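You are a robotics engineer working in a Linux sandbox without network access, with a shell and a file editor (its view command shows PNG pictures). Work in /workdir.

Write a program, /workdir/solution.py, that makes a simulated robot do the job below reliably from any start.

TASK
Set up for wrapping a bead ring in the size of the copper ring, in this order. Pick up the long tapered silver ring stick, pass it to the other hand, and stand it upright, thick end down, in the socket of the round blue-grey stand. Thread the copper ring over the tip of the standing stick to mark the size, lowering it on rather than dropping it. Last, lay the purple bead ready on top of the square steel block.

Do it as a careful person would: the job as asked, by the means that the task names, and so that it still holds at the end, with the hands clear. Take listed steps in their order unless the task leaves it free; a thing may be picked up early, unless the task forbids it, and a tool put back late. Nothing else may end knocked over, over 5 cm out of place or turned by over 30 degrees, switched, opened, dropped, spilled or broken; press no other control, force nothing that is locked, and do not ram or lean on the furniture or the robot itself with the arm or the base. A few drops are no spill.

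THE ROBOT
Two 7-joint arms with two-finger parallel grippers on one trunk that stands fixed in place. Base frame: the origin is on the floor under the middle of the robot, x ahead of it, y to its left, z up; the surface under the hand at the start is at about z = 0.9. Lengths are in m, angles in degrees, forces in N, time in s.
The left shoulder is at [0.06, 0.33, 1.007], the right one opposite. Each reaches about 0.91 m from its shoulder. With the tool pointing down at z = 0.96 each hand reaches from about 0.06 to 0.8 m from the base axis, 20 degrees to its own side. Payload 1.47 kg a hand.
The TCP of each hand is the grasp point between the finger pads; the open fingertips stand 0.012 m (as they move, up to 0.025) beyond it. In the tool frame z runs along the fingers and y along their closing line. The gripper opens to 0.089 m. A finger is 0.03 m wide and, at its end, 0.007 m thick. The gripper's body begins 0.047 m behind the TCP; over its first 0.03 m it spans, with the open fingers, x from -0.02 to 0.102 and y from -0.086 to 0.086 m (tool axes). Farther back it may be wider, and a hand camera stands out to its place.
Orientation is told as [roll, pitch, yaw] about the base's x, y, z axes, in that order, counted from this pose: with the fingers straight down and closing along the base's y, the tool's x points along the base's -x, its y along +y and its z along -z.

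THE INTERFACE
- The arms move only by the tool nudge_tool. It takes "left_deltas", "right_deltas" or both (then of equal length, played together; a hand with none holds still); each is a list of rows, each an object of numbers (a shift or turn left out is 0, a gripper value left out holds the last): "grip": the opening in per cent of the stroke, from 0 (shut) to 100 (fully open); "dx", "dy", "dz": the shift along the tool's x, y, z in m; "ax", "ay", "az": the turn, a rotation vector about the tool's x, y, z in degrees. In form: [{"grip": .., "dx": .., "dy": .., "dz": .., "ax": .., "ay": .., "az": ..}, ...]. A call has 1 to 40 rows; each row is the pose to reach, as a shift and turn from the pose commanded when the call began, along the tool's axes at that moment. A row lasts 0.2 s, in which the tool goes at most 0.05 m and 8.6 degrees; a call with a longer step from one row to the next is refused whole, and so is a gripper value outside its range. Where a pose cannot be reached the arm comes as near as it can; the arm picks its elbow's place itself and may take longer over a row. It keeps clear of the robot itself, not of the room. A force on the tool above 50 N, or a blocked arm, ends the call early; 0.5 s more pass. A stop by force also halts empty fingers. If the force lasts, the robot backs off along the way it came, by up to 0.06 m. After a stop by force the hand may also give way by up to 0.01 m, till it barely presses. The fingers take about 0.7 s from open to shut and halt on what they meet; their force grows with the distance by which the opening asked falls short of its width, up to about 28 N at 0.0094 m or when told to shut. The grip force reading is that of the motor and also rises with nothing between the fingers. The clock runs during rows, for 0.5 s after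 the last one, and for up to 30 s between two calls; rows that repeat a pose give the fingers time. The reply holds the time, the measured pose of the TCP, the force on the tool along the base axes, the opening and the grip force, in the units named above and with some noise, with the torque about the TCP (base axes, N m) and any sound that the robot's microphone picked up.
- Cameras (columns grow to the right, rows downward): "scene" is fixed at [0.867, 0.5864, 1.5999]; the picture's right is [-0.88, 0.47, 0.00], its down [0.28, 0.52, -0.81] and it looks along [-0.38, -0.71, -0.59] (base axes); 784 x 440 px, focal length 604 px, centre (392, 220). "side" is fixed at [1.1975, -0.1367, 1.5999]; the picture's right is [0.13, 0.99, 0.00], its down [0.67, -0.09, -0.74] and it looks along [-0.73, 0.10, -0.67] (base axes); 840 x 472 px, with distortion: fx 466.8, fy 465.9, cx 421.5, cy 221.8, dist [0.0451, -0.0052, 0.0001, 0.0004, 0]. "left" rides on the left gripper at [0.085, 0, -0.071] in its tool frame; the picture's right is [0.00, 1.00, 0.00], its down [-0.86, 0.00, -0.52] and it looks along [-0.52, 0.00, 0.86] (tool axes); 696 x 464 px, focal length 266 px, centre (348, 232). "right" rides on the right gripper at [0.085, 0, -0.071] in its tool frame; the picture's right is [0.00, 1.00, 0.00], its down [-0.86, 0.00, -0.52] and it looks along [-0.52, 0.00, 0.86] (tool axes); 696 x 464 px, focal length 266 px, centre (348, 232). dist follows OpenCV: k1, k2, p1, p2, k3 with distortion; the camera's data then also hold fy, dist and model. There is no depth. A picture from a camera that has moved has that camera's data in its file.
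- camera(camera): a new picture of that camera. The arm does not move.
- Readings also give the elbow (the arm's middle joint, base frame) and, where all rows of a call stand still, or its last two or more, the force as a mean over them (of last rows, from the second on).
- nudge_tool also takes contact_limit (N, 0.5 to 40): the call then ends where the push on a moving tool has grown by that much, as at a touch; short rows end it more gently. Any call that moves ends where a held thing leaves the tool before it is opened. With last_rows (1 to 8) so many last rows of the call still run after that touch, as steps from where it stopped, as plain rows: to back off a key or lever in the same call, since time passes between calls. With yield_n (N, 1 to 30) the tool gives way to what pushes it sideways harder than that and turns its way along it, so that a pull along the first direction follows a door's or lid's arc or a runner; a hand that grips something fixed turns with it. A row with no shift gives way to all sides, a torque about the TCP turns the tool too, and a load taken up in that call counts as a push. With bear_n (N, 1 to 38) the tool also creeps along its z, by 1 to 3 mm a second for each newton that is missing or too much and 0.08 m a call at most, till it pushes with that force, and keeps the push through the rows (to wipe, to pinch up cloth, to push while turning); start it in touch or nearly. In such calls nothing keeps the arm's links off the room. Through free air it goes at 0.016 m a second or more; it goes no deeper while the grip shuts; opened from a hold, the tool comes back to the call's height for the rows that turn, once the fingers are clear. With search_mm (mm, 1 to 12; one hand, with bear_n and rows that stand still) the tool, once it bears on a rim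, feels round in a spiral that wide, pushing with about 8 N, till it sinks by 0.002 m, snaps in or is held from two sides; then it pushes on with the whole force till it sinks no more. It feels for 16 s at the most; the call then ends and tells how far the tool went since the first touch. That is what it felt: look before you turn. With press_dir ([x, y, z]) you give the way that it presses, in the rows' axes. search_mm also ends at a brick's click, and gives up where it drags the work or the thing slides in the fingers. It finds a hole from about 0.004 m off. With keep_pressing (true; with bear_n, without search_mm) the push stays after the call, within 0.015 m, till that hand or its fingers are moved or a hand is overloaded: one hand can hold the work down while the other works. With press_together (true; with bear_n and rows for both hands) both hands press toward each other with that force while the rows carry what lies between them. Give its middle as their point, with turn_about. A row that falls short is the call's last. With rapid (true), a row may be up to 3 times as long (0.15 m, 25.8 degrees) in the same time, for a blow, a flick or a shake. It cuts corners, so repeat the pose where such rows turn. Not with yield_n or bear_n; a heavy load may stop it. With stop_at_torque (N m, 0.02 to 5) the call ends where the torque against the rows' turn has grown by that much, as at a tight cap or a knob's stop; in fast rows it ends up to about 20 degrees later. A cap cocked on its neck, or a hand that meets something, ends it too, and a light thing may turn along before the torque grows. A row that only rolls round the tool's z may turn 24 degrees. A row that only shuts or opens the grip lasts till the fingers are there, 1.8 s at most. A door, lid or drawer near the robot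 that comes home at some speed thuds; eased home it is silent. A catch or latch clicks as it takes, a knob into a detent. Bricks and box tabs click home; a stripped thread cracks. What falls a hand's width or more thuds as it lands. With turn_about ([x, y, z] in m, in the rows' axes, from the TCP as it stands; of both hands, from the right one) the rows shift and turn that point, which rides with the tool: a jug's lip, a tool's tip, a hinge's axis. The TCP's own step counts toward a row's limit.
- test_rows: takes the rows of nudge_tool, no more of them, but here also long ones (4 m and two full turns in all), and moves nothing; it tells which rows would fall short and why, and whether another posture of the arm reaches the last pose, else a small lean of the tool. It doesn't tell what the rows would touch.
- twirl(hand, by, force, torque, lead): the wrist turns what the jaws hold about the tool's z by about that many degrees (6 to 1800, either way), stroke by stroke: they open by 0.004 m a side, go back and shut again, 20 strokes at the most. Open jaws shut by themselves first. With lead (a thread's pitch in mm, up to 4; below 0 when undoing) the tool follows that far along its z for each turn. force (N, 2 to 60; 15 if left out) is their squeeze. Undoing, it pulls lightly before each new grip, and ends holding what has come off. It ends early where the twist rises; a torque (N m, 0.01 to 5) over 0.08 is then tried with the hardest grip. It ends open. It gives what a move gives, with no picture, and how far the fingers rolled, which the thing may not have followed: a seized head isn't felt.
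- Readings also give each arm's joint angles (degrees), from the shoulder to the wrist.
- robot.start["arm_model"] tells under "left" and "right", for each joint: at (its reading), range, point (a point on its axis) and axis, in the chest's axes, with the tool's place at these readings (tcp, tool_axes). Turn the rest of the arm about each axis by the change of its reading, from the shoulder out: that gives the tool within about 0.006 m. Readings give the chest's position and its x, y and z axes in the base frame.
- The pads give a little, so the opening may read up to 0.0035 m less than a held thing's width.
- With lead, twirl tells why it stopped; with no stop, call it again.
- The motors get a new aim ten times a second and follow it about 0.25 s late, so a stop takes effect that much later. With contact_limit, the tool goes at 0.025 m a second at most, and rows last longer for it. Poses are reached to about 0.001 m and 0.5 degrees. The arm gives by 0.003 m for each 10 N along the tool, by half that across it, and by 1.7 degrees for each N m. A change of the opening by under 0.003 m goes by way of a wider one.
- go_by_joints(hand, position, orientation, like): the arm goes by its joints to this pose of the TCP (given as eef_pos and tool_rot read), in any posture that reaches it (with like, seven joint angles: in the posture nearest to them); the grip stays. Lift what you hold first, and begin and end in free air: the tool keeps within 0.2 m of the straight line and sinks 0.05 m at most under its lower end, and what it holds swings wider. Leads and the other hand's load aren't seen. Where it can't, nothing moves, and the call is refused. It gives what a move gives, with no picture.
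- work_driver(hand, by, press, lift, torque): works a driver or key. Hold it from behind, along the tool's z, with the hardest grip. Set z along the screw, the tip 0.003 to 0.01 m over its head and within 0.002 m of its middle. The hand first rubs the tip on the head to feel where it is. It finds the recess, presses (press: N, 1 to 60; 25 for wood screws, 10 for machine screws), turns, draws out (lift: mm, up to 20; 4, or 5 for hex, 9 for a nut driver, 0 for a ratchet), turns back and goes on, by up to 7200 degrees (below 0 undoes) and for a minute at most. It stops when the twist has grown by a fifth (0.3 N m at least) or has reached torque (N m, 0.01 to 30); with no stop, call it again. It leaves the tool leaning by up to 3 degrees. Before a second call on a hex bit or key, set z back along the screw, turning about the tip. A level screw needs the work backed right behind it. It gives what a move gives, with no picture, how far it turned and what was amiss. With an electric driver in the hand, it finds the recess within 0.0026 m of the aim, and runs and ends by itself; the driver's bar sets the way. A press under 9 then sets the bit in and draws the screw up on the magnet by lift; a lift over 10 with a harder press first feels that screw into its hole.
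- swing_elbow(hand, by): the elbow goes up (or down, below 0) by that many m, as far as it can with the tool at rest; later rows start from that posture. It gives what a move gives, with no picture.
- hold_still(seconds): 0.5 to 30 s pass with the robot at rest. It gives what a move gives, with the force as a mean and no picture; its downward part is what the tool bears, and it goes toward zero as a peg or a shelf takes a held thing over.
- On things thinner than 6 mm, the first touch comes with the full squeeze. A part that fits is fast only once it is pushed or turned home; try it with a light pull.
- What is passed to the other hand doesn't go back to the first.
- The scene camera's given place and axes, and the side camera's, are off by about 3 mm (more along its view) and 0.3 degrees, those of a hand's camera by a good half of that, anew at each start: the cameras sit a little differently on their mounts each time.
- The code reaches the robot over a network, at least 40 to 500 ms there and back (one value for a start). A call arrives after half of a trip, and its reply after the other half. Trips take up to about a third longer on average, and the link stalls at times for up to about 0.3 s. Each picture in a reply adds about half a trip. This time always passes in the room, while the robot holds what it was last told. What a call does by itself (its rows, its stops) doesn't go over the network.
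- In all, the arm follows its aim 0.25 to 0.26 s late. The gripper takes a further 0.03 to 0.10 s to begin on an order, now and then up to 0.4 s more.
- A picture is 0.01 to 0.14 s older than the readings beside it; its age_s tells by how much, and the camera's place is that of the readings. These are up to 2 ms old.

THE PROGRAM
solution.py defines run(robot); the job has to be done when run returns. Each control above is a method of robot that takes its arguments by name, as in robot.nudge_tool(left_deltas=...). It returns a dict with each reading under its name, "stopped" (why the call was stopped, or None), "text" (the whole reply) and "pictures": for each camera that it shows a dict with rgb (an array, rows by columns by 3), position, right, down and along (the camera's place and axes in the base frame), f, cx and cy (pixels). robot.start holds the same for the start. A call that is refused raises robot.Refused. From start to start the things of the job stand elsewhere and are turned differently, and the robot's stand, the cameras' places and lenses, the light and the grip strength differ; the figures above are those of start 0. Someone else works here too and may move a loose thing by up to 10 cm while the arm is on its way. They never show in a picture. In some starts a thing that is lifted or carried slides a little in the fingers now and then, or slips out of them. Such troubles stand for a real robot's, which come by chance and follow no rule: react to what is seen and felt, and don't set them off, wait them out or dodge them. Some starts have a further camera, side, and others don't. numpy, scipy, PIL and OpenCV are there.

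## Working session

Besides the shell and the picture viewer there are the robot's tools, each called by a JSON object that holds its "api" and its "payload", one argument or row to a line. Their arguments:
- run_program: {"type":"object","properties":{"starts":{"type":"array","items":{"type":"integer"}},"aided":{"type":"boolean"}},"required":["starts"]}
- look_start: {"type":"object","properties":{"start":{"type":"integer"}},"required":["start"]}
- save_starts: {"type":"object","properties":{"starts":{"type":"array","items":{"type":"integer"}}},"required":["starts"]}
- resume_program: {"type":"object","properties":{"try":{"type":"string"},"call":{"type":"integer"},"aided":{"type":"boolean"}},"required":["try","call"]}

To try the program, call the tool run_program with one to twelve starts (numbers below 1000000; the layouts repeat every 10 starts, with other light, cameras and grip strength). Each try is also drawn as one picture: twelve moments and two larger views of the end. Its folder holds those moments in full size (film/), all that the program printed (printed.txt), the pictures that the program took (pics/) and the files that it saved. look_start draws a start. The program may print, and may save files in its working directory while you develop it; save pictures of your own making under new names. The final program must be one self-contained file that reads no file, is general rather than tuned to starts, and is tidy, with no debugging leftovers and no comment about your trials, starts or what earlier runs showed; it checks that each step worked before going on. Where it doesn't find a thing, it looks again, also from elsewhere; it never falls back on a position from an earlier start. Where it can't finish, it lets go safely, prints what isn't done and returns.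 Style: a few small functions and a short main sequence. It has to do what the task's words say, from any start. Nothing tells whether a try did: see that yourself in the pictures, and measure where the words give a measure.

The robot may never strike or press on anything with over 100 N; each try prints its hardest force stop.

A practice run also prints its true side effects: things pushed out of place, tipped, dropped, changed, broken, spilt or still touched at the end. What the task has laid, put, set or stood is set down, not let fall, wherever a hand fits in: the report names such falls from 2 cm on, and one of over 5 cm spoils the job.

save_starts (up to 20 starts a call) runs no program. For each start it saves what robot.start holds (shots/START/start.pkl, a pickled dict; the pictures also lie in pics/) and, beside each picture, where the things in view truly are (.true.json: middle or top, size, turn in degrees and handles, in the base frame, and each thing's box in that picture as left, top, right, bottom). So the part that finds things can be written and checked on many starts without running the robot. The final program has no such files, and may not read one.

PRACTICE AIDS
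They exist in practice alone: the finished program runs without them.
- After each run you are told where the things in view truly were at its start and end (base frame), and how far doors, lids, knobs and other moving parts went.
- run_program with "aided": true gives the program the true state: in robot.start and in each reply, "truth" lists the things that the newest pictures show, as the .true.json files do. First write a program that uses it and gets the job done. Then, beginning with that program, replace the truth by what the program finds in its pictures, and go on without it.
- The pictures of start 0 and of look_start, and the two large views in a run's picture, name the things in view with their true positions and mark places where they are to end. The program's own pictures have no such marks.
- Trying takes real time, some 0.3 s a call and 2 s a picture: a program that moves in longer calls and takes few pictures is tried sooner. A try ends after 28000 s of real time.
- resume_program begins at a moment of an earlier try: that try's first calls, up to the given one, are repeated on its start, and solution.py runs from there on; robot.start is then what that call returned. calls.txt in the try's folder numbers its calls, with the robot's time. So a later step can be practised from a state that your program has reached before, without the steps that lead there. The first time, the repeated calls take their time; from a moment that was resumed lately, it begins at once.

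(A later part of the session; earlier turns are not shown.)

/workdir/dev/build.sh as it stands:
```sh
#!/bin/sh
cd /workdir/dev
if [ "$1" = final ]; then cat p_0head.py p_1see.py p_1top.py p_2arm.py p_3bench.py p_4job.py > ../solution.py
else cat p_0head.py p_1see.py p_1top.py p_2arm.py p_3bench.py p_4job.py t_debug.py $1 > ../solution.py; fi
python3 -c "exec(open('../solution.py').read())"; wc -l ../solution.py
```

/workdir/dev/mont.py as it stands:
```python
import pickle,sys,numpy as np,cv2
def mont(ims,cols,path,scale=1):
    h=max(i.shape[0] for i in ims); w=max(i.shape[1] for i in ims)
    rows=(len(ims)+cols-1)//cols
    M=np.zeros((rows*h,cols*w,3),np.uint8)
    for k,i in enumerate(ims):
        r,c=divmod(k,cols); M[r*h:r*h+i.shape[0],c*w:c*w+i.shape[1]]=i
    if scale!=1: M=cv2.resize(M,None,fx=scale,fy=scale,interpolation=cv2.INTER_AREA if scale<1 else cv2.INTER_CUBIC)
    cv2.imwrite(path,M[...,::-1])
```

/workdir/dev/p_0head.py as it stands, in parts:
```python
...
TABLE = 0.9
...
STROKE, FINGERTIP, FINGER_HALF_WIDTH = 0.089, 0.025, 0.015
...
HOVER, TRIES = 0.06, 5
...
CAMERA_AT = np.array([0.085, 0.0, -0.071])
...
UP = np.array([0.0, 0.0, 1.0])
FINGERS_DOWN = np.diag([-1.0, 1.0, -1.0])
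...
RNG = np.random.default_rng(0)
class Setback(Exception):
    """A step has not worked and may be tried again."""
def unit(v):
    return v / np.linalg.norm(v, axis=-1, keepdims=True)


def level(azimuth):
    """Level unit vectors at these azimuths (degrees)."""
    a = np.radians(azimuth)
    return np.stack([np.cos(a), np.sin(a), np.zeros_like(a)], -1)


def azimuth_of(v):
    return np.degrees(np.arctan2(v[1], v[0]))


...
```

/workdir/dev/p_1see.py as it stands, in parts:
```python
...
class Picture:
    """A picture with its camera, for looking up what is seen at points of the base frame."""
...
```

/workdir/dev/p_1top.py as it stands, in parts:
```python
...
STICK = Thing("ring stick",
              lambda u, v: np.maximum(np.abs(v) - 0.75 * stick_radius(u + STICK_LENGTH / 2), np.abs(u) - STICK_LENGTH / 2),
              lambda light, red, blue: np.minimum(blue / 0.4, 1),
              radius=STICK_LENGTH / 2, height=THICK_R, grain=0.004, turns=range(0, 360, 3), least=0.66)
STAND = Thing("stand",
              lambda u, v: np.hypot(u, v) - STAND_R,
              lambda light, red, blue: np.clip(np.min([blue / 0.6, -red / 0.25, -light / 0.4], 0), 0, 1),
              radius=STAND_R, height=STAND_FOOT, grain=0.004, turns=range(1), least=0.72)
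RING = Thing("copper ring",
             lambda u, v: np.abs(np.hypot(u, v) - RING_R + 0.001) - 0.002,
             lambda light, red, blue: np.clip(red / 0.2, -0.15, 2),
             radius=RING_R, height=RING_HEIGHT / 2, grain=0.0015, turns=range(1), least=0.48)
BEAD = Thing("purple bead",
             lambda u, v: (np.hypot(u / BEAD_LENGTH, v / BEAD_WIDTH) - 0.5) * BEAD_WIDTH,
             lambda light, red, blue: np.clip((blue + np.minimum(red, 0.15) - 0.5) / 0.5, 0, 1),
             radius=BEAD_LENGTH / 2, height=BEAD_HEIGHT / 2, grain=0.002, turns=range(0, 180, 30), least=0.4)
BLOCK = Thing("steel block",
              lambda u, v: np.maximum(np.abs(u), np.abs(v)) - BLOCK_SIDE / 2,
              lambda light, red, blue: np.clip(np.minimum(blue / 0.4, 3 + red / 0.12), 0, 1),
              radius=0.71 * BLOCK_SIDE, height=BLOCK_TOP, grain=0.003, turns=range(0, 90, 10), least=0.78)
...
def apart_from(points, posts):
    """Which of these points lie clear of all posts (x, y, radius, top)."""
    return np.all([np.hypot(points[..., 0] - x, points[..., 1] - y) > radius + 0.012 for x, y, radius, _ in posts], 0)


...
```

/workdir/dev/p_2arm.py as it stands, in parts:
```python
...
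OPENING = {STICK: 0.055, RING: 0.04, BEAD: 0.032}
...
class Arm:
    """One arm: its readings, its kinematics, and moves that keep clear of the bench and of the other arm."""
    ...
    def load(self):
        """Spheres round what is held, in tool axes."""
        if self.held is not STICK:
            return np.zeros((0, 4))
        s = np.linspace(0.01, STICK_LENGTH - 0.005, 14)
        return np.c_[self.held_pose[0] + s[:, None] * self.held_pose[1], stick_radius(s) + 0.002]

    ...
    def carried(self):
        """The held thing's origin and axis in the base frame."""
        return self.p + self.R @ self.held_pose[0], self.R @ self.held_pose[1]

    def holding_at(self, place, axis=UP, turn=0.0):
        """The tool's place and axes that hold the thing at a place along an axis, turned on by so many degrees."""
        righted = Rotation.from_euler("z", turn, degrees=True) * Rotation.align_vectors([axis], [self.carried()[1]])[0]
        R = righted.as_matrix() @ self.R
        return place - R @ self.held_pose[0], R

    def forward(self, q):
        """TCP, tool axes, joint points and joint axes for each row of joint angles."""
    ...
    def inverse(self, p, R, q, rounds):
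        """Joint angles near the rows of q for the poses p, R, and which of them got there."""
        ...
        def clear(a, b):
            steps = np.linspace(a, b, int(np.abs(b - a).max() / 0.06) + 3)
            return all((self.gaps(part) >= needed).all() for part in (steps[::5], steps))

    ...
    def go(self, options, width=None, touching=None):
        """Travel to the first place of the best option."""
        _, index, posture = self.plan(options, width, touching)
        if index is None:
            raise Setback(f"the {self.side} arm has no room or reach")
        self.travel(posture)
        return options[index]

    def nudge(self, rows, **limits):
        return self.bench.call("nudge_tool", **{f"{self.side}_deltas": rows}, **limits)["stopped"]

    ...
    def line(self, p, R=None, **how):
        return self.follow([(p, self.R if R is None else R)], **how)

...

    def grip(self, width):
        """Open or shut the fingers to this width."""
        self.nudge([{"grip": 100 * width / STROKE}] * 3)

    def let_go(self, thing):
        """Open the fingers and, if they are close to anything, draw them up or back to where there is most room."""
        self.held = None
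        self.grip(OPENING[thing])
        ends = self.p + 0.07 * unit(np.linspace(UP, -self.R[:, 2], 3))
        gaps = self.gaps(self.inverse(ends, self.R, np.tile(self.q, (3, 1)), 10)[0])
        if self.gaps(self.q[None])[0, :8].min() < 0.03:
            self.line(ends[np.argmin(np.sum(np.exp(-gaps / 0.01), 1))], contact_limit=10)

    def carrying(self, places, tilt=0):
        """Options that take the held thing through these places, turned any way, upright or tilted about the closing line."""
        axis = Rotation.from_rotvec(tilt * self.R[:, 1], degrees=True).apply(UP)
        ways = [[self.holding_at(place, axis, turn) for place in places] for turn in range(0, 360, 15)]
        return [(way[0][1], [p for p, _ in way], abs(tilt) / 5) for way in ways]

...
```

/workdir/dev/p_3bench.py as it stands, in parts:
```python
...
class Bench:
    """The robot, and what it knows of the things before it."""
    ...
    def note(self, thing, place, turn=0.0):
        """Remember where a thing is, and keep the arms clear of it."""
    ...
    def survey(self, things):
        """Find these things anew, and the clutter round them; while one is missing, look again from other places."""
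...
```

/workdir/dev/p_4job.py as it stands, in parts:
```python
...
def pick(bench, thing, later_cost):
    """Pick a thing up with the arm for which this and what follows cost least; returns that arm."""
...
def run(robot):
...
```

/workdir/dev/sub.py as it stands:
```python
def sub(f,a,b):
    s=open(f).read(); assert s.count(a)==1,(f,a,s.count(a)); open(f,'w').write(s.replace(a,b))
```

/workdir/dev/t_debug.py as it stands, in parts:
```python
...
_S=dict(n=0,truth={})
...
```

```bash
cd /workdir/dev; python3 - <<'P'
from sub import sub
sub('p_2arm.py','''    def grip(self, width):
        """Open or shut the fingers to this width."""
        self.nudge([{"grip": 100 * width / STROKE}] * 3)
''','''    def grip(self, *widths):
        """Open or shut the fingers to these widths, one after the other."""
        self.nudge([{"grip": 100 * min(width / STROKE, 1)} for width in widths for _ in range(3)])
''')
sub('p_2arm.py','''        """Open the fingers and, if they are close to anything, draw them up or back to where there is most room."""
        self.held = None
        self.grip(OPENING[thing])
''','''        """Ease the fingers open and, if they are close to anything, draw them up or back to where there is most room."""
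        self.held = None
        self.grip(self.width + 0.005, OPENING[thing])
''')
P
cat > sim.py <<'P'
import sys,pickle,glob,time,io,contextlib,os
os.environ['OMP_NUM_THREADS']='1'; os.environ['OPENBLAS_NUM_THREADS']='1'
for f in ('p_0head.py','p_1see.py','p_1top.py','p_2arm.py','p_3bench.py','p_4job.py'): exec(open(f).read())
np.set_printoptions(precision=3,suppress=True,linewidth=170)
START=pickle.load(open('../shots/0/start.pkl','rb'))
if not os.path.exists('clutter.pkl'):
    r=pickle.load(open('../runs/022_start200/rec.pkl','rb'))[0]
    pics=[Picture(*pickle.load(open('../runs/022_start200/'+t,'rb'))) for t in r['pics']]
    known=[(x,-.086,.0125,0) for x in np.arange(.59,.885,.01)]+[(.35,.08,.045,0),(.362,.162,.012,0),(.206,-.213,.008,0),(.586,-.002,.044,0)]
    pickle.dump(clutter_posts(pics,known),open('clutter.pkl','wb'))
CL=pickle.load(open('clutter.pkl','rb'))
T={}
class Fake:
    class Refused(Exception): pass
    start=START
    def setq(s,arm,q):
        (p,),(R,)=arm.forward(q[None])[:2]
        return {f'{arm.side}_eef_pos':p,f'{arm.side}_tool_rot':Rotation.from_matrix(R@FINGERS_DOWN).as_euler('xyz',degrees=True),f'{arm.side}_joint angles':np.degrees(q),'stopped':None}
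    def arm(s,side): return s.b.arms[side=='right']
    def camera(s,camera): return {}
    def go_by_joints(s,hand,position,orientation,like): return s.setq(s.arm(hand),np.radians(like))
    def nudge_tool(s,left_deltas=None,right_deltas=None,**kw):
        arm=s.arm('left' if left_deltas else 'right'); rows=left_deltas or right_deltas; q=arm.q[None]
        if 'grip' in rows[-1]:
            w=rows[-1]['grip']/100*STROKE
            if w==0: w={.055:.022,.04:.0225,.032:.011}[round(arm.width,3)]
            return {f'{arm.side}_gripper_width':w,'stopped':None}
        for r in rows:
            p=arm.p+arm.R@[r['dx'],r['dy'],r['dz']]; R=arm.R@Rotation.from_rotvec([r['ax'],r['ay'],r['az']],degrees=True).as_matrix()
            q,ok=arm.inverse(p,R,q,6)
        if not ok[0]: T['log'].append(f'short:{arm.side}:{sys._getframe(4).f_code.co_name}/{sys._getframe(5).f_code.co_name}')
        return s.setq(arm,q[0])
class Pic:
    def __init__(s,eye): s.eye=eye
camera_shift=lambda *a: np.zeros(3)
Bench.picture=lambda s,c: Pic(next((a.p+a.R@CAMERA_AT for a in s.arms if a.side==c),np.zeros(3)))
def best_match(thing,pictures,centre,reach,turns=None):
    if thing is BEAD and np.isscalar(reach) and reach<.04: return (1 if T['done'].get(BEAD) else 0),centre,0
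    return 1,*T[thing]
slide_to_band=lambda p,place,turn: place
def clutter_posts(p,known):
    c=CL+[*T['off'],0,0]; return c[apart_from(c,np.array(known)+[0,0,.01,0])]
def fit_pose(match,pictures,origin,axis,pivot,spread):
    if match is ring_score and sys._getframe(1).f_code.co_name=='<lambda>': return origin,axis,1.*bool(T['done'].get(RING))
    return origin,axis,1.5
def lower(self,p,force=2,beyond=.005):
    self.line(p)
    return -.008 if beyond==.008 and self.held is RING else 0.
Arm.lower=lower
def sink_stick(arm,stand):
    side = level(azimuth_of(arm.R[:, 1] * np.sign(arm.R[:, 1] @ (stand - arm.other.p))))
    arm.line(*arm.holding_at(stand+.06*UP,unit(UP+.18*side))); arm.line(*arm.holding_at(stand+.012*UP)); return .048
_lg=Arm.let_go
def let_go(self,thing):
    if self.held is thing and thing is not STICK:
        p=self.carried()[0]
        if p[2]>TABLE+.015: T['done'][thing]=True
        else: T[thing]=(np.r_[p[:2],TABLE],0.); T['log'].append('putdown')
    _lg(self,thing)
Arm.let_go=let_go
def _sb(self,msg):
    Exception.__init__(self,msg); f=sys._getframe(1); names=[]
    while f and len(names)<4: names.append(f.f_code.co_name); f=f.f_back
    if 'overview' not in names: T['log'].append(msg.split()[1][0]+':'+'/'.join(names))
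Setback.__init__=_sb
_init=Bench.__init__
def init(s,robot): robot.b=s; _init(s,robot)
Bench.__init__=init
def layout(seed):
    g=np.random.default_rng(seed)
    off=np.array([g.choice([0,.05]),g.choice([-.35,-.25,-.15,-.05,0,.05,.15,.25,.35])]); stand=np.array([.35,.08])+off
    while True:
        ring=stand+[-.02,.12]+g.uniform(-1,1,2)*[.13,.19]; bead=stand+[-.03,-.18]+g.uniform(-1,1,2)*[.13,.19]; block=stand+[.2,-.16]+g.uniform(-1,1,2)*[.12,.2]
        P=[stand,ring,bead,block]; stick=np.array([.737,-.086])+off
        if min(np.linalg.norm(a-b) for i,a in enumerate(P) for b in P[:i])>.08 and np.linalg.norm(block-stand)>.1 and (abs(block[1]-stick[1])>.06 or block[0]<stick[0]-.19): break
    T.clear(); T.update({'off':off,'log':[],'done':{},STICK:(np.r_[stick,.9],180.),STAND:(np.r_[stand,.9],0.),RING:(np.r_[ring,.9],0.),BEAD:(np.r_[bead,.9],g.uniform(0,180)),BLOCK:(np.r_[block,.9],g.uniform(0,90))})
if __name__=='__main__':
  for seed in eval(sys.argv[1]):
    layout(seed); d=' '.join(f"{t.name.split()[-1]}({T[t][0][0]:.2f},{T[t][0][1]:.2f})" for t in (STAND,RING,BEAD,BLOCK)); t=time.time(); o=io.StringIO()
    with contextlib.redirect_stdout(o): run(Fake())
    print(seed,'FAIL' if 'Not done' in o.getvalue() else 'ok',d,'%ds'%(time.time()-t),list(dict.fromkeys(T['log'])),flush=True)
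P
timeout 300 python3 sim.py 'range(2)'
```

```text
0 ok stand(0.40,0.13) ring(0.26,0.34) bead(0.29,0.09) block(0.61,-0.11) 68s []
1 ok stand(0.35,0.08) ring(0.45,0.06) bead(0.44,-0.17) block(0.53,0.05) 67s []
```

```bash
cd /workdir/dev; (python3 sim.py 'range(2,32)' > s1.txt 2>&1 &  python3 sim.py 'range(32,62)' > s2.txt 2>&1; wait); cat s1.txt s2.txt | grep -v '\[\]$'; cat s1.txt s2.txt | wc -l
```

```text
Still running in the background as job /tmp/bash_jobs.1000/0efc2574a79a (pid 5714).
```

```bash
cat /tmp/bash_jobs.1000/0efc2574a79a/stdout | cut -c1-330
```

```text
60
```

```bash
cd /workdir/dev; cat > x_fault.py <<'P'

# dev-only fault injection: the stick is let slide or fall at a call picked by chance
_F=dict(rng=None,n=0)
_fcall=Bench.call
def _call2(self,name,**kw):
    if _F['rng'] is None:
        _F['rng']=g=np.random.default_rng(int(self.robot.start['pictures']['scene']['rgb'].sum())); _F['at']=int(g.integers(2,24)); _F['rows']=int(g.choice([1,2,4,8]))
    arms=[a for a in self.arms if a.held is STICK]
    if len(arms)==1 and not self.stood and not arms[0].other.width<.028:
        _F['n']+=1
        if _F['n']==_F['at']:
            a=arms[0]; msg=f"FAULT@{_S['n']} {'taker' if a is self.receiver else 'giver'} rows{_F['rows']} axis{a.carried()[1].round(1)}"; print(msg,a.p); _S.setdefault('sb',[]).append(msg)
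            self.robot.nudge_tool(**{a.side+'_deltas':[{'grip':100*(a.width+.004)/STROKE,'dz':.0002*k} for k in range(1,1+_F['rows'])]+[{'grip':0,'dz':0}]*4})
    return _fcall(self,name,**kw)
Bench.call=_call2
P
./build.sh x_fault.py; grep -h "MATCH stand" ../runs/022_*/log.txt | awk '{print $NF}' | sort | uniq -c
```

```text
1145 ../solution.py
     12 6
```

{"api": "run_program", "payload": {
  "starts": [60,61,62,63,64,65,66,67,68,69],
  "aided": true
}}

```text
start 60: the program ran to its end; ended at 266 s after 128 calls; force stops 0; side effects: ring stick was dropped, not set down; picture: runs/023_start60/film.png
truly, at the start (base frame, m): ring stick middle [0.737, -0.086, 0.91], turned 90.0 degrees; ring stick stand socket top [0.35, 0.08, 0.912], turned -90.0 degrees; copper ring middle [0.362, 0.162, 0.903], turned -112.0 degrees; amethyst bead middle [0.206, -0.213, 0.903], turned -151.0 degrees; steel bench block top [0.586, -0.002, 0.919], turned 5.0 degrees; ring stick stand middle [0.35, 0.08, 0.93], turned -90.0 degrees; jade bead middle [0.42, -0.17, 0.903], turned -90.0 degrees; steel bench block middle [0.586, -0.002, 0.909], turned 13.0 degrees
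truly, at the end (base frame, m): ring stick middle [0.782, 0.009, 0.91], turned 176.0 degrees; ring stick stand socket top [0.35, 0.08, 0.912], turned -90.0 degrees; copper ring middle [0.362, 0.162, 0.903], turned -112.0 degrees; amethyst bead middle [0.206, -0.213, 0.903], turned -151.0 degrees; steel bench block top [0.586, -0.002, 0.919], turned 5.0 degrees
truly, parts that move: green ring box lid turns from 0 (shut) to 95 (open) degrees: -0 at the start, -0 to -0 on the way, -0 at the end; wire nippers handle turns from 20 (shut) to 0 (open) degrees: 20 at the start, 20 to 20 on the way, 20 at the end; chain-nose pliers handle turns from 34 (shut) to 0 (open) degrees: 34 at the start, 34 to 34 on the way, 34 at the end
['FAULT@48 taker rows2 axis[-0.1  0.1  1. ]', '51:the ring stick slipped out of the fingers', '72:the left arm has no room or reach', '90:the left arm has no room or reach', '109:the left arm has no room or reach', '127:the left arm has no room or reach']

start 61: the program ran to its end; ended at 461 s after 198 calls; force stops 0; side effects: none; picture: runs/023_start61/film.png
truly, at the start (base frame, m): ring stick middle [0.787, -0.236, 0.91], turned 90.0 degrees; ring stick stand socket top [0.4, -0.07, 0.912], turned -90.0 degrees; copper ring middle [0.454, 0.058, 0.903], turned 124.0 degrees; amethyst bead middle [0.417, -0.375, 0.903], turned -11.0 degrees; steel bench block top [0.711, -0.11, 0.919], turned -77.0 degrees; jade bead middle [0.47, -0.32, 0.903], turned -90.0 degrees; ring stick stand middle [0.4, -0.07, 0.93], turned -90.0 degrees
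truly, at the end (base frame, m): ring stick middle [0.403, -0.071, 1.057], turned 45.0 degrees; ring stick stand socket top [0.403, -0.071, 0.912], turned -88.0 degrees; copper ring middle [0.403, -0.071, 1.066], turned 6.0 degrees; amethyst bead middle [0.707, -0.109, 0.922], turned -124.0 degrees; steel bench block top [0.711, -0.11, 0.919], turned -77.0 degrees
truly, parts that move: green ring box lid turns from 0 (shut) to 95 (open) degrees: -0 at the start, -0 to -0 on the way, -0 at the end; wire nippers handle turns from 20 (shut) to 0 (open) degrees: 20 at the start, 20 to 20 on the way, 20 at the end; chain-nose pliers handle turns from 34 (shut) to 0 (open) degrees: 34 at the start, 34 to 34 on the way, 34 at the end
['FAULT@36 giver rows8 axis[-0.  0.  1.]', '39:the ring stick slipped out of the fingers', '121:the copper ring slipped out of the fingers']

start 62: the program ran to its end; ended at 305 s after 130 calls; force stops 0; side effects: none; picture: runs/023_start62/film.png
truly, at the start (base frame, m): ring stick middle [0.737, -0.086, 0.91], turned 90.0 degrees; ring stick stand socket top [0.35, 0.08, 0.912], turned -90.0 degrees; copper ring middle [0.289, 0.252, 0.903], turned 166.0 degrees; amethyst bead middle [0.272, -0.245, 0.903], turned 155.0 degrees; steel bench block top [0.534, -0.078, 0.919], turned -40.0 degrees; ring stick stand middle [0.35, 0.08, 0.93], turned -90.0 degrees; jade bead middle [0.42, -0.17, 0.903], turned -90.0 degrees; steel bench block middle [0.534, -0.078, 0.909], turned -32.0 degrees
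truly, at the end (base frame, m): ring stick middle [0.351, 0.081, 1.057], turned -77.0 degrees; ring stick stand socket top [0.351, 0.081, 0.912], turned -89.0 degrees; copper ring middle [0.351, 0.081, 1.068], turned -105.0 degrees; amethyst bead middle [0.534, -0.08, 0.922], turned 176.0 degrees; steel bench block top [0.534, -0.078, 0.919], turned -40.0 degrees
truly, parts that move: green ring box lid turns from 0 (shut) to 95 (open) degrees: -0 at the start, -0 to -0 on the way, -0 at the end; wire nippers handle turns from 20 (shut) to 0 (open) degrees: 20 at the start, 20 to 20 on the way, 20 at the end; chain-nose pliers handle turns from 34 (shut) to 0 (open) degrees: 34 at the start, 34 to 34 on the way, 34 at the end
['FAULT@33 giver rows8 axis[0. 0. 1.]']

start 63: the program ran to its end; ended at 316 s after 127 calls; force stops 0; side effects: none; picture: runs/023_start63/film.png
truly, at the start (base frame, m): ring stick middle [0.787, 0.264, 0.91], turned 90.0 degrees; ring stick stand socket top [0.4, 0.43, 0.912], turned -90.0 degrees; copper ring middle [0.477, 0.375, 0.903], turned 62.0 degrees; amethyst bead middle [0.439, 0.223, 0.903], turned 49.0 degrees; steel bench block top [0.612, 0.072, 0.919], turned -132.0 degrees; ring stick stand middle [0.4, 0.43, 0.93], turned -90.0 degrees; jade bead middle [0.47, 0.18, 0.903], turned -90.0 degrees; steel bench block middle [0.612, 0.072, 0.909], turned -124.0 degrees
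truly, at the end (base frame, m): ring stick middle [0.398, 0.43, 1.057], turned -146.0 degrees; ring stick stand socket top [0.399, 0.429, 0.912], turned -88.0 degrees; copper ring middle [0.398, 0.43, 1.068], turned -178.0 degrees; amethyst bead middle [0.612, 0.075, 0.922], turned 50.0 degrees; steel bench block top [0.612, 0.072, 0.919], turned -132.0 degrees; ring stick stand middle [0.399, 0.429, 0.93], turned -88.0 degrees
truly, parts that move: chain-nose pliers handle turns from 34 (shut) to 0 (open) degrees: 34 at the start, 34 to 34 on the way, 34 at the end; wire nippers handle turns from 20 (shut) to 0 (open) degrees: 20 at the start, 20 to 20 on the way, 20 at the end
['FAULT@46 taker rows8 axis[0. 0. 1.]']

start 64: the program ran to its end; ended at 344 s after 123 calls; force stops 0; side effects: none; picture: runs/023_start64/film.png
truly, at the start (base frame, m): ring stick middle [0.787, -0.136, 0.91], turned 90.0 degrees; ring stick stand socket top [0.4, 0.03, 0.912], turned -90.0 degrees; copper ring middle [0.29, 0.192, 0.903], turned 49.0 degrees; amethyst bead middle [0.486, 0.036, 0.903], turned -116.0 degrees; steel bench block top [0.52, -0.04, 0.919], turned 98.0 degrees; jade bead middle [0.47, -0.22, 0.903], turned -90.0 degrees; ring stick stand middle [0.4, 0.03, 0.93], turned -90.0 degrees; steel bench block middle [0.52, -0.04, 0.909], turned 106.0 degrees
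truly, at the end (base frame, m): ring stick middle [0.4, 0.031, 1.057], turned -37.0 degrees; ring stick stand socket top [0.4, 0.031, 0.912], turned -90.0 degrees; copper ring middle [0.4, 0.031, 1.067], turned -132.0 degrees; amethyst bead middle [0.52, -0.039, 0.922], turned -116.0 degrees; steel bench block top [0.52, -0.04, 0.919], turned 98.0 degrees
truly, parts that move: wire nippers handle turns from 20 (shut) to 0 (open) degrees: 20 at the start, 20 to 20 on the way, 20 at the end; green ring box lid turns from 0 (shut) to 95 (open) degrees: -0 at the start, -0 to -0 on the way, -0 at the end; chain-nose pliers handle turns from 34 (shut) to 0 (open) degrees: 34 at the start, 34 to 34 on the way, 34 at the end
['FAULT@46 taker rows4 axis[ 0. -0.  1.]']

start 65: the program ran to its end; ended at 687 s after 256 calls; force stops 0; side effects: none; picture: runs/023_start65/film.png
truly, at the start (base frame, m): ring stick middle [0.737, -0.086, 0.91], turned 90.0 degrees; ring stick stand socket top [0.35, 0.08, 0.912], turned -90.0 degrees; copper ring middle [0.305, 0.24, 0.903], turned -123.0 degrees; amethyst bead middle [0.202, -0.151, 0.903], turned -113.0 degrees; steel bench block top [0.619, 0.124, 0.919], turned 119.0 degrees; jade bead middle [0.42, -0.17, 0.903], turned -90.0 degrees; ring stick stand middle [0.35, 0.08, 0.93], turned -90.0 degrees; steel bench block middle [0.619, 0.124, 0.909], turned 127.0 degrees
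truly, at the end (base frame, m): ring stick middle [0.349, 0.079, 1.057], turned 53.0 degrees; ring stick stand socket top [0.349, 0.079, 0.912], turned -90.0 degrees; copper ring middle [0.349, 0.079, 1.066], turned -61.0 degrees; amethyst bead middle [0.202, -0.151, 0.903], turned -113.0 degrees; steel bench block top [0.619, 0.124, 0.919], turned 119.0 degrees
truly, parts that move: green ring box lid turns from 0 (shut) to 95 (open) degrees: -0 at the start, -0 to -0 on the way, -0 at the end; wire nippers handle turns from 20 (shut) to 0 (open) degrees: 20 at the start, 20 to 20 on the way, 20 at the end; chain-nose pliers handle turns from 34 (shut) to 0 (open) degrees: 34 at the start, 34 to 34 on the way, 34 at the end
['FAULT@32 giver rows2 axis[-0.  0.  1.]', '35:the ring stick slipped out of the fingers', '136:the left arm has no room or reach', '165:the left arm has no room or reach', '191:the left arm has no room or reach', '219:the left arm has no room or reach', '247:the left arm has no room or reach']

start 66: the program ran to its end; ended at 317 s after 130 calls; force stops 0; side effects: none; picture: runs/023_start66/film.png
truly, at the start (base frame, m): ring stick middle [0.737, -0.086, 0.91], turned 90.0 degrees; ring stick stand socket top [0.35, 0.08, 0.912], turned -90.0 degrees; copper ring middle [0.4, 0.234, 0.903], turned -14.0 degrees; amethyst bead middle [0.263, 0.05, 0.903], turned 36.0 degrees; steel bench block top [0.496, -0.239, 0.919], turned -51.0 degrees; ring stick stand middle [0.35, 0.08, 0.93], turned -90.0 degrees; jade bead middle [0.42, -0.17, 0.903], turned -90.0 degrees; steel bench block middle [0.496, -0.239, 0.909], turned -43.0 degrees
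truly, at the end (base frame, m): ring stick middle [0.35, 0.08, 1.057], turned -83.0 degrees; ring stick stand socket top [0.35, 0.08, 0.912], turned -90.0 degrees; copper ring middle [0.35, 0.08, 1.067], turned 92.0 degrees; amethyst bead middle [0.496, -0.236, 0.922], turned -24.0 degrees; steel bench block top [0.496, -0.239, 0.919], turned -51.0 degrees
truly, parts that move: green ring box lid turns from 0 (shut) to 95 (open) degrees: -0 at the start, -0 to -0 on the way, -0 at the end; wire nippers handle turns from 20 (shut) to 0 (open) degrees: 20 at the start, 20 to 20 on the way, 20 at the end; chain-nose pliers handle turns from 34 (shut) to 0 (open) degrees: 34 at the start, 34 to 34 on the way, 34 at the end
['FAULT@47 taker rows1 axis[ 0. -0.  1.]']

start 67: the program ran to its end; ended at 432 s after 167 calls; force stops 1, the hardest at 50 N; side effects: none; picture: runs/023_start67/film.png
truly, at the start (base frame, m): ring stick middle [0.787, -0.236, 0.91], turned 90.0 degrees; ring stick stand socket top [0.4, -0.07, 0.912], turned -90.0 degrees; copper ring middle [0.259, -0.099, 0.903], turned 152.0 degrees; amethyst bead middle [0.369, -0.165, 0.903], turned 146.0 degrees; steel bench block top [0.581, -0.174, 0.919], turned -163.0 degrees; ring stick stand middle [0.4, -0.07, 0.93], turned -90.0 degrees; jade bead middle [0.47, -0.32, 0.903], turned -90.0 degrees; steel bench block middle [0.581, -0.174, 0.909], turned -155.0 degrees
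truly, at the end (base frame, m): ring stick middle [0.402, -0.071, 1.057], turned -32.0 degrees; ring stick stand socket top [0.402, -0.071, 0.912], turned -90.0 degrees; copper ring middle [0.402, -0.071, 1.068], turned 46.0 degrees; amethyst bead middle [0.581, -0.171, 0.922], turned 161.0 degrees; steel bench block top [0.581, -0.174, 0.919], turned -163.0 degrees
truly, parts that move: green ring box lid turns from 0 (shut) to 95 (open) degrees: -0 at the start, -0 to -0 on the way, -0 at the end; wire nippers handle turns from 20 (shut) to 0 (open) degrees: 20 at the start, 20 to 20 on the way, 20 at the end; chain-nose pliers handle turns from 34 (shut) to 0 (open) degrees: 34 at the start, 34 to 34 on the way, 34 at the end
['FAULT@36 giver rows2 axis[0. 0. 1.]', '42:the ring stick slipped out of the fingers']

start 68: the program ran to its end; ended at 379 s after 153 calls; force stops 0; side effects: none; picture: runs/023_start68/film.png
truly, at the start (base frame, m): ring stick middle [0.737, -0.086, 0.91], turned 90.0 degrees; ring stick stand socket top [0.35, 0.08, 0.912], turned -90.0 degrees; copper ring middle [0.378, 0.192, 0.903], turned 155.0 degrees; amethyst bead middle [0.212, -0.161, 0.903], turned 116.0 degrees; steel bench block top [0.493, -0.223, 0.919], turned -33.0 degrees; ring stick stand middle [0.35, 0.08, 0.93], turned -90.0 degrees; jade bead middle [0.42, -0.17, 0.903], turned -90.0 degrees; steel bench block middle [0.493, -0.223, 0.909], turned -25.0 degrees
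truly, at the end (base frame, m): ring stick middle [0.353, 0.079, 1.057], turned -81.0 degrees; ring stick stand socket top [0.352, 0.079, 0.912], turned -88.0 degrees; copper ring middle [0.353, 0.079, 1.069], turned -111.0 degrees; amethyst bead middle [0.495, -0.223, 0.922], turned 55.0 degrees; steel bench block top [0.493, -0.223, 0.919], turned -33.0 degrees
truly, parts that move: green ring box lid turns from 0 (shut) to 95 (open) degrees: -0 at the start, -0 to -0 on the way, -0 at the end; wire nippers handle turns from 20 (shut) to 0 (open) degrees: 20 at the start, 20 to 20 on the way, 20 at the end; chain-nose pliers handle turns from 34 (shut) to 0 (open) degrees: 34 at the start, 34 to 34 on the way, 34 at the end
['FAULT@31 giver rows8 axis[-1. -0. -0.]', '34:the ring stick slipped out of the fingers']

start 69: the program ran to its end; ended at 806 s after 388 calls; force stops 0; side effects: amethyst bead is still touched; picture: runs/023_start69/film.png
truly, at the start (base frame, m): ring stick middle [0.787, -0.236, 0.91], turned 90.0 degrees; ring stick stand socket top [0.4, -0.07, 0.912], turned -90.0 degrees; copper ring middle [0.41, 0.218, 0.903], turned -128.0 degrees; amethyst bead middle [0.442, -0.434, 0.903], turned -145.0 degrees; steel bench block top [0.504, -0.067, 0.919], turned -2.0 degrees; ring stick stand middle [0.4, -0.07, 0.93], turned -90.0 degrees; steel bench block middle [0.504, -0.067, 0.909], turned 6.0 degrees; jade bead middle [0.47, -0.32, 0.903], turned -90.0 degrees
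truly, at the end (base frame, m): ring stick middle [0.402, -0.07, 1.057], turned -84.0 degrees; ring stick stand socket top [0.402, -0.07, 0.912], turned -90.0 degrees; copper ring middle [0.402, -0.069, 1.07], turned -84.0 degrees; amethyst bead middle [0.218, -0.621, 1.241], turned -92.0 degrees; steel bench block top [0.504, -0.067, 0.919], turned -2.0 degrees
truly, parts that move: green ring box lid turns from 0 (shut) to 95 (open) degrees: -0 at the start, -0 to -0 on the way, -0 at the end; wire nippers handle turns from 20 (shut) to 0 (open) degrees: 20 at the start, 20 to 20 on the way, 20 at the end; chain-nose pliers handle turns from 34 (shut) to 0 (open) degrees: 34 at the start, 34 to 34 on the way, 34 at the end
['FAULT@30 giver rows2 axis[-1.  0. -0.]', '33:the ring stick slipped out of the fingers', '152:the purple bead slipped out of the fingers', '209:the purple bead is nowhere to be seen', '266:the purple bead is nowhere to be seen', '319:the purple bead is nowhere to be seen', '376:the purple bead is nowhere to be seen']
```

```bash
cd /workdir; dev/lg '023_*69' 136 156 f | grep -v plan | cut -c1-250; echo; dev/lg '023_*61' 106 123 f | grep -v plan| cut -c1-250
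```

```text
 136 nudge r t336.8 [0.4415, -0.4347, 0.933] [0.0, -1.3, -149.8] F [-0.03, -0.18, -0.03] w 0.0319 q [ 21 -14 -34 134 -10 58 -37]
 137 nudge r t339.1 [0.4419, -0.4349, 0.9251] [0.0, -1.2, -149.8] F [-0.5, 0.2, 0.9] w 0.0319 q [ 21 -13 -34 135 -10 57 -38] stopped in row 9 (right hand): TOUCH
 138 nudge r t340.7 [0.4419, -0.4349, 0.9254] [0.0, -1.2, -149.8] F [-0.1, -0.06, 0.75] w 0.0115 q [ 20 -13 -34 135 -10 57 -38]
 139 nudge r t342.4 [0.4414, -0.4353, 0.9855] [0.0, -1.2, -149.9] F [-0.05, 0.1, -0.01] w 0.0115 q [ 20 -17 -32 128 -10 67 -37]
 140 go_by r t350.8 [0.414, -0.4382, 1.1233] [0.0, -1.3, -149.9] F [0.3, 0.5, 0.9] w 0.0115 q [ 19 -22 -27 110 -11 91 -37]
 141 go_by r t352.2 [0.4393, -0.3733, 1.0718] [3.5, -24.3, -137.3] F [-0.2, 0.4, -0.4] w 0.0113 q [ 1 -6 4 106 -17 97 -38]
 142 go_by r t353.6 [0.4483, -0.3178, 0.9974] [-11.6, -35.7, -115.6] F [0.2, -0.1, 0.4] w 0.0113 q [-19 11 36 102 -23 103 -40]
 143 go_by r t354.9 [0.4472, -0.269, 0.9798] [-24.4, -26.6, -95.6] F [0.1, 0.7, 0.0] w 0.0113 q [-39 25 67 99 -27 107 -44]
 144 go_by r t356.4 [0.4501, -0.2654, 1.0577] [-19.6, -7.6, -89.5] F [-0.8, 0.1, 0.1] w 0.0113 q [-61 42 102 96 -33 113 -46]
 145 go_by r t357.9 [0.4171, -0.3587, 1.2002] [0.3, 11.0, -89.8] F [0.4, 0.0, -0.3] w 0.0113 q [-98 46 131 94 -27 110 -61]
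 146 go_by r t359.9 [0.5033, -0.0707, 0.9842] [0.1, 10.9, -90.1] F [-0.3, 0.4, -0.5] w 0.0113 q [-44 65 105 107 -58 86 -22]
 147 camera right
MATCH steel block q 0.93 [ 0.5042 -0.066 0.9 ] 7.5 1
 148 go_by r t364.9 [0.5365, -0.1045, 0.9806] [0.1, 10.9, -90.1] F [-0.1, 0.0, 0.0] w 0.0113 q [-45 68 104 103 -60 88 -27]
 149 go_by r t367.0 [0.5516, -0.1005, 0.9882] [6.0, 1.0, -21.8] F [-0.5, -0.7, 0.1] w 0.0113 q [-38 69 105 96 -65 96 -94]
 150 go_by r t369.0 [0.5643, -0.0985, 0.9879] [0.0, -1.1, 44.7] F [0.4, -0.9, -0.1] w 0.0038 q [ -31 71 106 89 -71 105 -161]
 151 nudge r t371.2 [0.5642, -0.0986, 0.988] [0.0, -1.1, 44.8] F [0.07, 0.09, 0.04] w 0.0318 q [ -31 71 106 89 -71 105 -161]
 152 nudge r t371.2 [0.5642, -0.0986, 0.988] [0.0, -1.1, 44.8] F [0.07, 0.09, 0.04] w 0.0318 q [ -31 71 106 89 -71 105 -161]
SETBACK the purple bead slipped out of the fingers
Setback: the purple bead slipped out of the fingers.
 153 go_by r t374.4 [0.5321, -0.0505, 1.0147] [-0.2, 5.1, 30.1] F [0.0, -0.1, 0.0] w 0.0318 q [ -20 63 101 79 -62 108 -144]
 154 camera right
MATCH purple bead q 0.00 [ 0.4662 -0.104 0.919 ] -30.0 1
 155 go_by r t378.6 [0.5724, -0.1116, 1.0106] [-6.8, -2.6, -3.0] F [0.1, -0.7, -0.8] w 0.0318 q [ -29 56 94 84 -61 102 -119]
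 156 go_by r t381.0 [0.5038, -0.0977, 1.015] [0.1, 5.2, -90.0] F [1.5, -0.9, -0.2] w 0.0318 q [-48 48 101 104 -45 84 -31]

 106 go_by l t255.1 [0.2007, 0.6188, 1.2497] [0.3, 0.1, -30.0] F [0.6, -0.1, 0.0] w 0.055 q [ 26 -42 -42 85 -32 123 123]
 107 go_by r t257.3 [0.3687, -0.4042, 1.1779] [-4.7, -28.7, 88.7] F [0.0, 0.9, -0.4] w 0.0554 q [ 18 -31 -35 109 12 98 81]
 108 go_by r t259.5 [0.2013, -0.619, 1.2493] [0.0, 0.1, 60.0] F [-0.7, -0.3, 0.2] w 0.0554 q [ 6 -31 -39 87 -21 116 81]
 109 nudge r t266.2 [0.2001, -0.6198, 1.2505] [-0.1, 0.1, 60.0] F [0.01, -0.26, 0.06] w 0.04 q [ 6 -31 -40 86 -22 116 80]
 110 go_by r t269.2 [0.4359, -0.4857, 1.2882] [23.4, 15.5, 151.6] F [0.2, -0.1, -0.3] w 0.04 q [ 24 -11 -23 79 -34 107 22]
 111 go_by r t271.8 [0.4488, 0.0624, 0.9879] [0.2, -43.9, -40.0] F [0.4, -0.2, 0.3] w 0.04 q [ 54 20 9 95 -46 81 -63]
 112 camera right
MATCH copper ring q 0.76 [0.4529 0.0585 0.9 ] -1.0 1
 113 go_by r t273.4 [0.4477, 0.0627, 0.9884] [0.3, -43.9, -40.2] F [0.4, -0.1, 0.6] w 0.04 q [ 54 20 9 95 -46 81 -62]
 114 nudge r t276.5 [0.4485, 0.0627, 0.9361] [0.3, -43.9, -40.2] F [0.05, 0.09, 0.12] w 0.04 q [ 54 23 9 99 -48 76 -58]
 115 nudge r t278.8 [0.4469, 0.0627, 0.9279] [0.3, -43.9, -40.1] F [-0.1, -0.2, 0.9] w 0.04 q [ 54 24 9 99 -48 76 -57] stopped in row 9 (right hand): TOUCH
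 116 nudge r t280.4 [0.4467, 0.0632, 0.9286] [0.4, -43.8, -40.2] F [-0.64, -0.08, 2.03] w 0.022 q [ 54 24 9 99 -48 76 -57]
 117 nudge r t282.0 [0.4465, 0.0624, 0.988] [0.0, -44.0, -39.9] F [-0.13, 0.0, 0.41] w 0.022 q [ 54 20 10 95 -46 82 -62]
 118 go_by r t288.2 [0.5101, 0.1171, 0.9597] [0.0, -44.0, -39.9] F [-0.8, -0.3, 0.5] w 0.022 q [ 54 38 8 73 -48 84 -67]
 119 go_by r t291.4 [0.4962, -0.0016, 1.0994] [5.1, 0.3, -162.8] F [-0.3, -1.0, 0.0] w 0.0 q [43 16 -5 74 -4 91 21] stopped (right hand): the held thing left the tool
 120 nudge r t293.8 [0.4962, -0.0016, 1.0994] [5.1, 0.3, -162.8] F [-0.02, 0.03, 0.15] w 0.04 q [43 16 -4 74 -4 91 21]
 121 nudge r t293.8 [0.4962, -0.0016, 1.0994] [5.1, 0.3, -162.8] F [-0.02, 0.03, 0.15] w 0.04 q [43 16 -4 74 -4 91 21]
SETBACK the copper ring slipped out of the fingers
Setback: the copper ring slipped out of the fingers.
 122 go_by r t296.7 [0.4088, 0.0009, 1.0984] [10.9, -28.5, -99.0] F [0.2, 0.1, -0.2] w 0.04 q [ 51 18 6 74 -24 109 -30]
 123 go_by r t298.1 [0.364, -0.0097, 1.1603] [-0.3, -44.9, -59.5] F [0.1, -0.3, 0.5] w 0.04 q [ 57 11 12 79 -40 116 -60]
```

```bash
cd /workdir; dev/lg '023_*67' 35 43 f | grep -v plan| cut -c1-330; echo; dev/lg '023_*65' 52 137 | grep -E 'MATCH|SETB' | cut -c1-250; dev/lg '023_*65' 128 137 f | grep -E 'plan'; echo;  dev/lg '023_*60' 52 73 f | grep -E 'MATCH|SETB|SLIDE|grasp|hover'
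```

```text
 35 go_by l t88.8 [0.4902, 0.5982, 1.166] [-37.8, -5.6, 127.2] F [0.7, 0.1, -0.9] w 0.0549 q [ 49 -44 -52 116 -63 70 -46]
 36 go_by l t91.2 [0.5062, 0.1619, 1.0674] [0.3, -59.8, -30.0] F [0.7, -0.2, -1.3] w 0.0549 q [ 74 -45 -59 146 -94 14 -122]
FAULT@36 giver rows2 axis[0. 0. 1.] [0.5708 0.1042 1.1177]
 37 camera left
 38 camera right
FIT pass_stick.held stick_score q 0.51 origin [0.5832 0.1238 0.9722] d [ 3.3 3.8 -7.8] axis [-0.001 0.001 1. ] was [0.001 0.002 1. ] mid [0.583 0.124 1.1172] ([0.583, 0.127, 1.045], -40.0, 3)
FIT pass_stick.held stick_score q 0.78 origin [0.5824 0.1214 0.9682] d [ 2.5 1.4 -11.9] axis [0.029 0.081 0.996] was [0.001 0.002 1. ] mid [0.5867 0.1331 1.1126] ([0.583, 0.127, 1.045], -40.0, 3)
FIT pass_stick.held stick_score q 1.19 origin [0.5797 0.1201 0.9018] d [ -0.3 0.2 -78.2] axis [0.027 0.046 0.999] was [0.001 0.002 1. ] mid [0.5836 0.1268 1.0466] ([0.583, 0.127, 1.045], -40.0, 3)
 39 nudge r t113.2 [0.5651, 0.0932, 1.194] [-0.4, -74.3, 60.3] F [-0.09, 0.0, -2.03] w 0.0132 q [ 34 2 5 105 91 20 82]
 40 nudge l t115.5 [0.507, 0.1622, 0.9503] [-0.1, -59.9, -29.8] F [-0.6, 0.7, 1.1] w 0.0549 q [ 91 -55 -82 148 -135 23 -96] stopped in row 8 (left hand): the force on the tool passed its limit at 50 N (the readings are from after the stop)
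 41 nudge r t118.0 [0.5648, 0.0934, 1.1938] [-0.5, -74.4, 60.4] F [0.03, 0.11, 0.05] w 0.0549 q [ 34 2 5 105 92 20 82] ['stops so far: 1, the hardest at 50 N']
 42 nudge r t118.0 [0.5648, 0.0934, 1.1938] [-0.5, -74.4, 60.4] F [0.03, 0.11, 0.05] w 0.0549 q [ 34 2 5 105 92 20 82] ['stops so far: 1, the hardest at 50 N']
SETBACK the ring stick slipped out of the fingers
Setback: the ring stick slipped out of the fingers.
 43 go_by l t121.6 [0.5437, 0.6142, 1.1567] [-13.0, -47.3, 68.2] F [0.2, -0.7, 0.5] w 0.0549 q [ 68 -51 -60 115 -88 76 -98] ['stops so far: 1, the hardest at 50 N']

MATCH stand q 0.91 [0.35 0.08 0.9 ] -1.0 6
MATCH ring stick q 0.75 [ 0.692 -0.015 0.9 ] 317.25 6
MATCH ring stick q 0.88 [ 0.6905 -0.0126 0.9 ] 315.5 1
MATCH copper ring q 0.75 [0.3055 0.24 0.9 ] -1.0 1
MATCH purple bead q 0.85 [ 0.2015 -0.151 0.9 ] 75.0 1
SETBACK the left arm has no room or reach
 plan right go park cost 0.4 1.1s
 plan left grasp_cost <lambda> cost 8.2 1.7s
 plan left grasp_cost <lambda> cost 0.5 1.2s
 plan right grasp_cost <lambda> cost 8.7 1.9s
 plan right grasp_cost <lambda> cost 3.3 0.4s
 plan left go hover cost 8.2 1.6s
 plan left go hover cost inf 2.3s
 plan left <lambda> watch cost 0.3 0.8s
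 plan right <lambda> watch cost 0.6 0.4s
 plan left go watch cost 0.3 0.9s

MATCH stand q 0.91 [0.349 0.08 0.9 ] -1.0 6
MATCH ring stick q 0.84 [0.784 0.003 0.9 ] 285.75 6
SLIDE [0.7826 0.0078 0.9 ]
 plan left grasp_cost <lambda> cost inf 0.2s
 plan right grasp_cost <lambda> cost inf 0.2s
 plan left go hover cost inf 0.2s
SETBACK the left arm has no room or reach
```

```bash
cd /workdir/dev; ./lg '023_*69' 386 390 f | grep go_by; cat > w1.py <<'P'
exec(open('off3.py').read())
from PIL import Image
run='../runs/023_start69'
fs=sorted(glob.glob(run+'/s*_right.pkl')); fs=[f for f in fs if int(f.split('/')[-1][1:4])>=147]
print(fs[:4],fs[-1])
ims=[cv2.resize(pickle.load(open(f,'rb'))[0]['rgb'][200:400,230:470],None,fx=2,fy=2,interpolation=cv2.INTER_CUBIC) for f in (fs[0],fs[1],fs[-1])]
Image.fromarray(np.hstack(ims)).save('a.png')
P
python3 w1.py
```

```text
 386 go_by l t800.7 [0.1992, 0.6202, 1.2493] [-0.2, 0.2, 120.1] F [-0.5, 0.1, -0.5] w 0.0401 q [ -15 -24 -31 88 -13 113 -109]
 387 go_by r t803.6 [0.444, -0.3638, 1.1304] [10.0, 25.2, -66.8] F [-0.1, 1.0, 0.1] w 0.0318 q [ 28 -17 -41 106 16 93 -122]
 388 go_by r t805.9 [0.201, -0.6198, 1.25] [-0.1, 0.1, -89.9] F [-1.0, -0.2, 0.0] w 0.0318 q [ 14 -34 -42 86 -25 119 -125]
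['../runs/023_start69/s147_right.pkl', '../runs/023_start69/s154_right.pkl', '../runs/023_start69/s157_right.pkl', '../runs/023_start69/s160_right.pkl'] ../runs/023_start69/s381_right.pkl
```

View /workdir/dev/a.png

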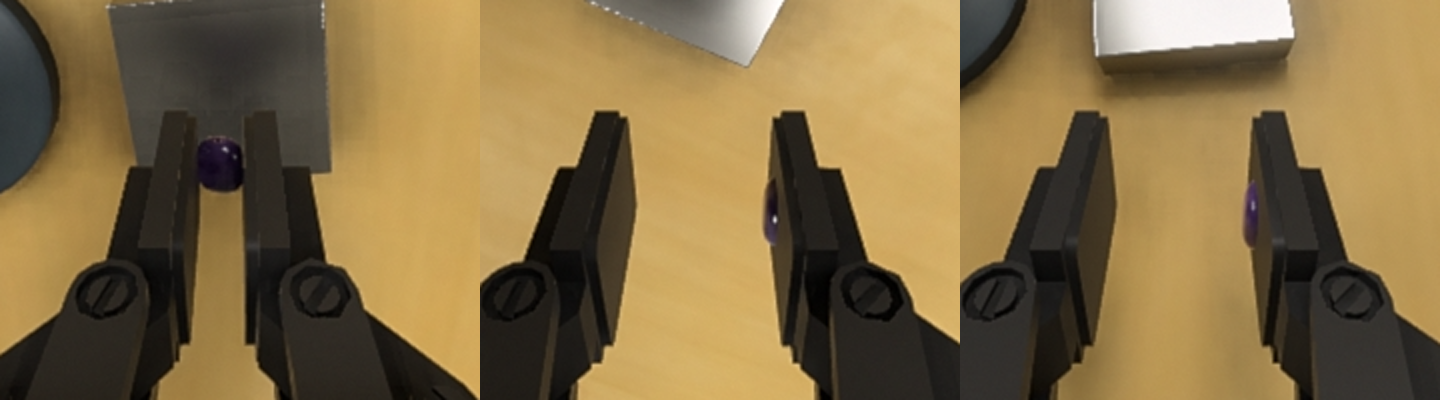

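```bash
cd /workdir/dev; cat > x_hold.py <<'P'

# dev-only: how do the small things stay in the fingers under a hard and a gentle squeeze?
_H=dict(to=0)
def shut_on(arm, thing):
    arm.grip(_H['to'])
    if arm.width<_H['to']+.0015:
        arm.let_go(thing); raise Setback('missed')
def feel_load(self,stopped):
    t=self.held
    if t:
        _H['w'].append(self.width)
        if self.width<_H['to']+.0015 or 'left the tool' in str(stopped):
            self.held=None; raise Setback('lost'+('T' if stopped else ''))
Arm.feel_load=feel_load
def _run(robot):
    bench=Bench(robot); bench.survey([STICK,STAND,RING,BEAD,BLOCK]); out=_S['sb']=[]
    Setback.__init__=Exception.__init__
    for thing,to in ((BEAD,.007),(RING,.018),(RING,0),(BEAD,0)):
        _H.update(to=to,w=[]); res='kept'; t0=t1=0
        try:
            arm=pick(bench,thing,lambda arm:0); t0=bench.readings['time']; home=arm.carried()[0]; R0=arm.R
            while bench.readings['time']<t0+100:
                p=np.r_[home[:2]+RNG.uniform(-.06,.06,2),1.0]; o=arm.carrying([p]); k=int(RNG.choice([3,5,19,21]))
                with suppress(ValueError):
                    try: arm.go(o[k:k+1])
                    except Setback as e:
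                        if 'lost' in str(e): raise
                        arm.line(arm.p+RNG.normal(size=3)*[.01,.01,0])
            t1=bench.readings['time']
            down=arm.go(arm.carrying([home,home-HOVER*UP]),touching=thing)[1][1]
            arm.lower(down); arm.let_go(thing); bench.note(thing,home*[1,1,0]+TABLE*UP)
        except Setback as e:
            res=str(e); t1=bench.readings['time']
            with suppress(Setback): bench.survey([thing])
        out.append(f"{thing.name[-4:]} {to*1e3:.0f}: {res} {t1-t0:.0f}s "+' '.join(f'{w*1e3:.1f}' for w in dict.fromkeys(_H['w'])))
P
./build.sh x_hold.py
```

```text
1165 ../solution.py
```

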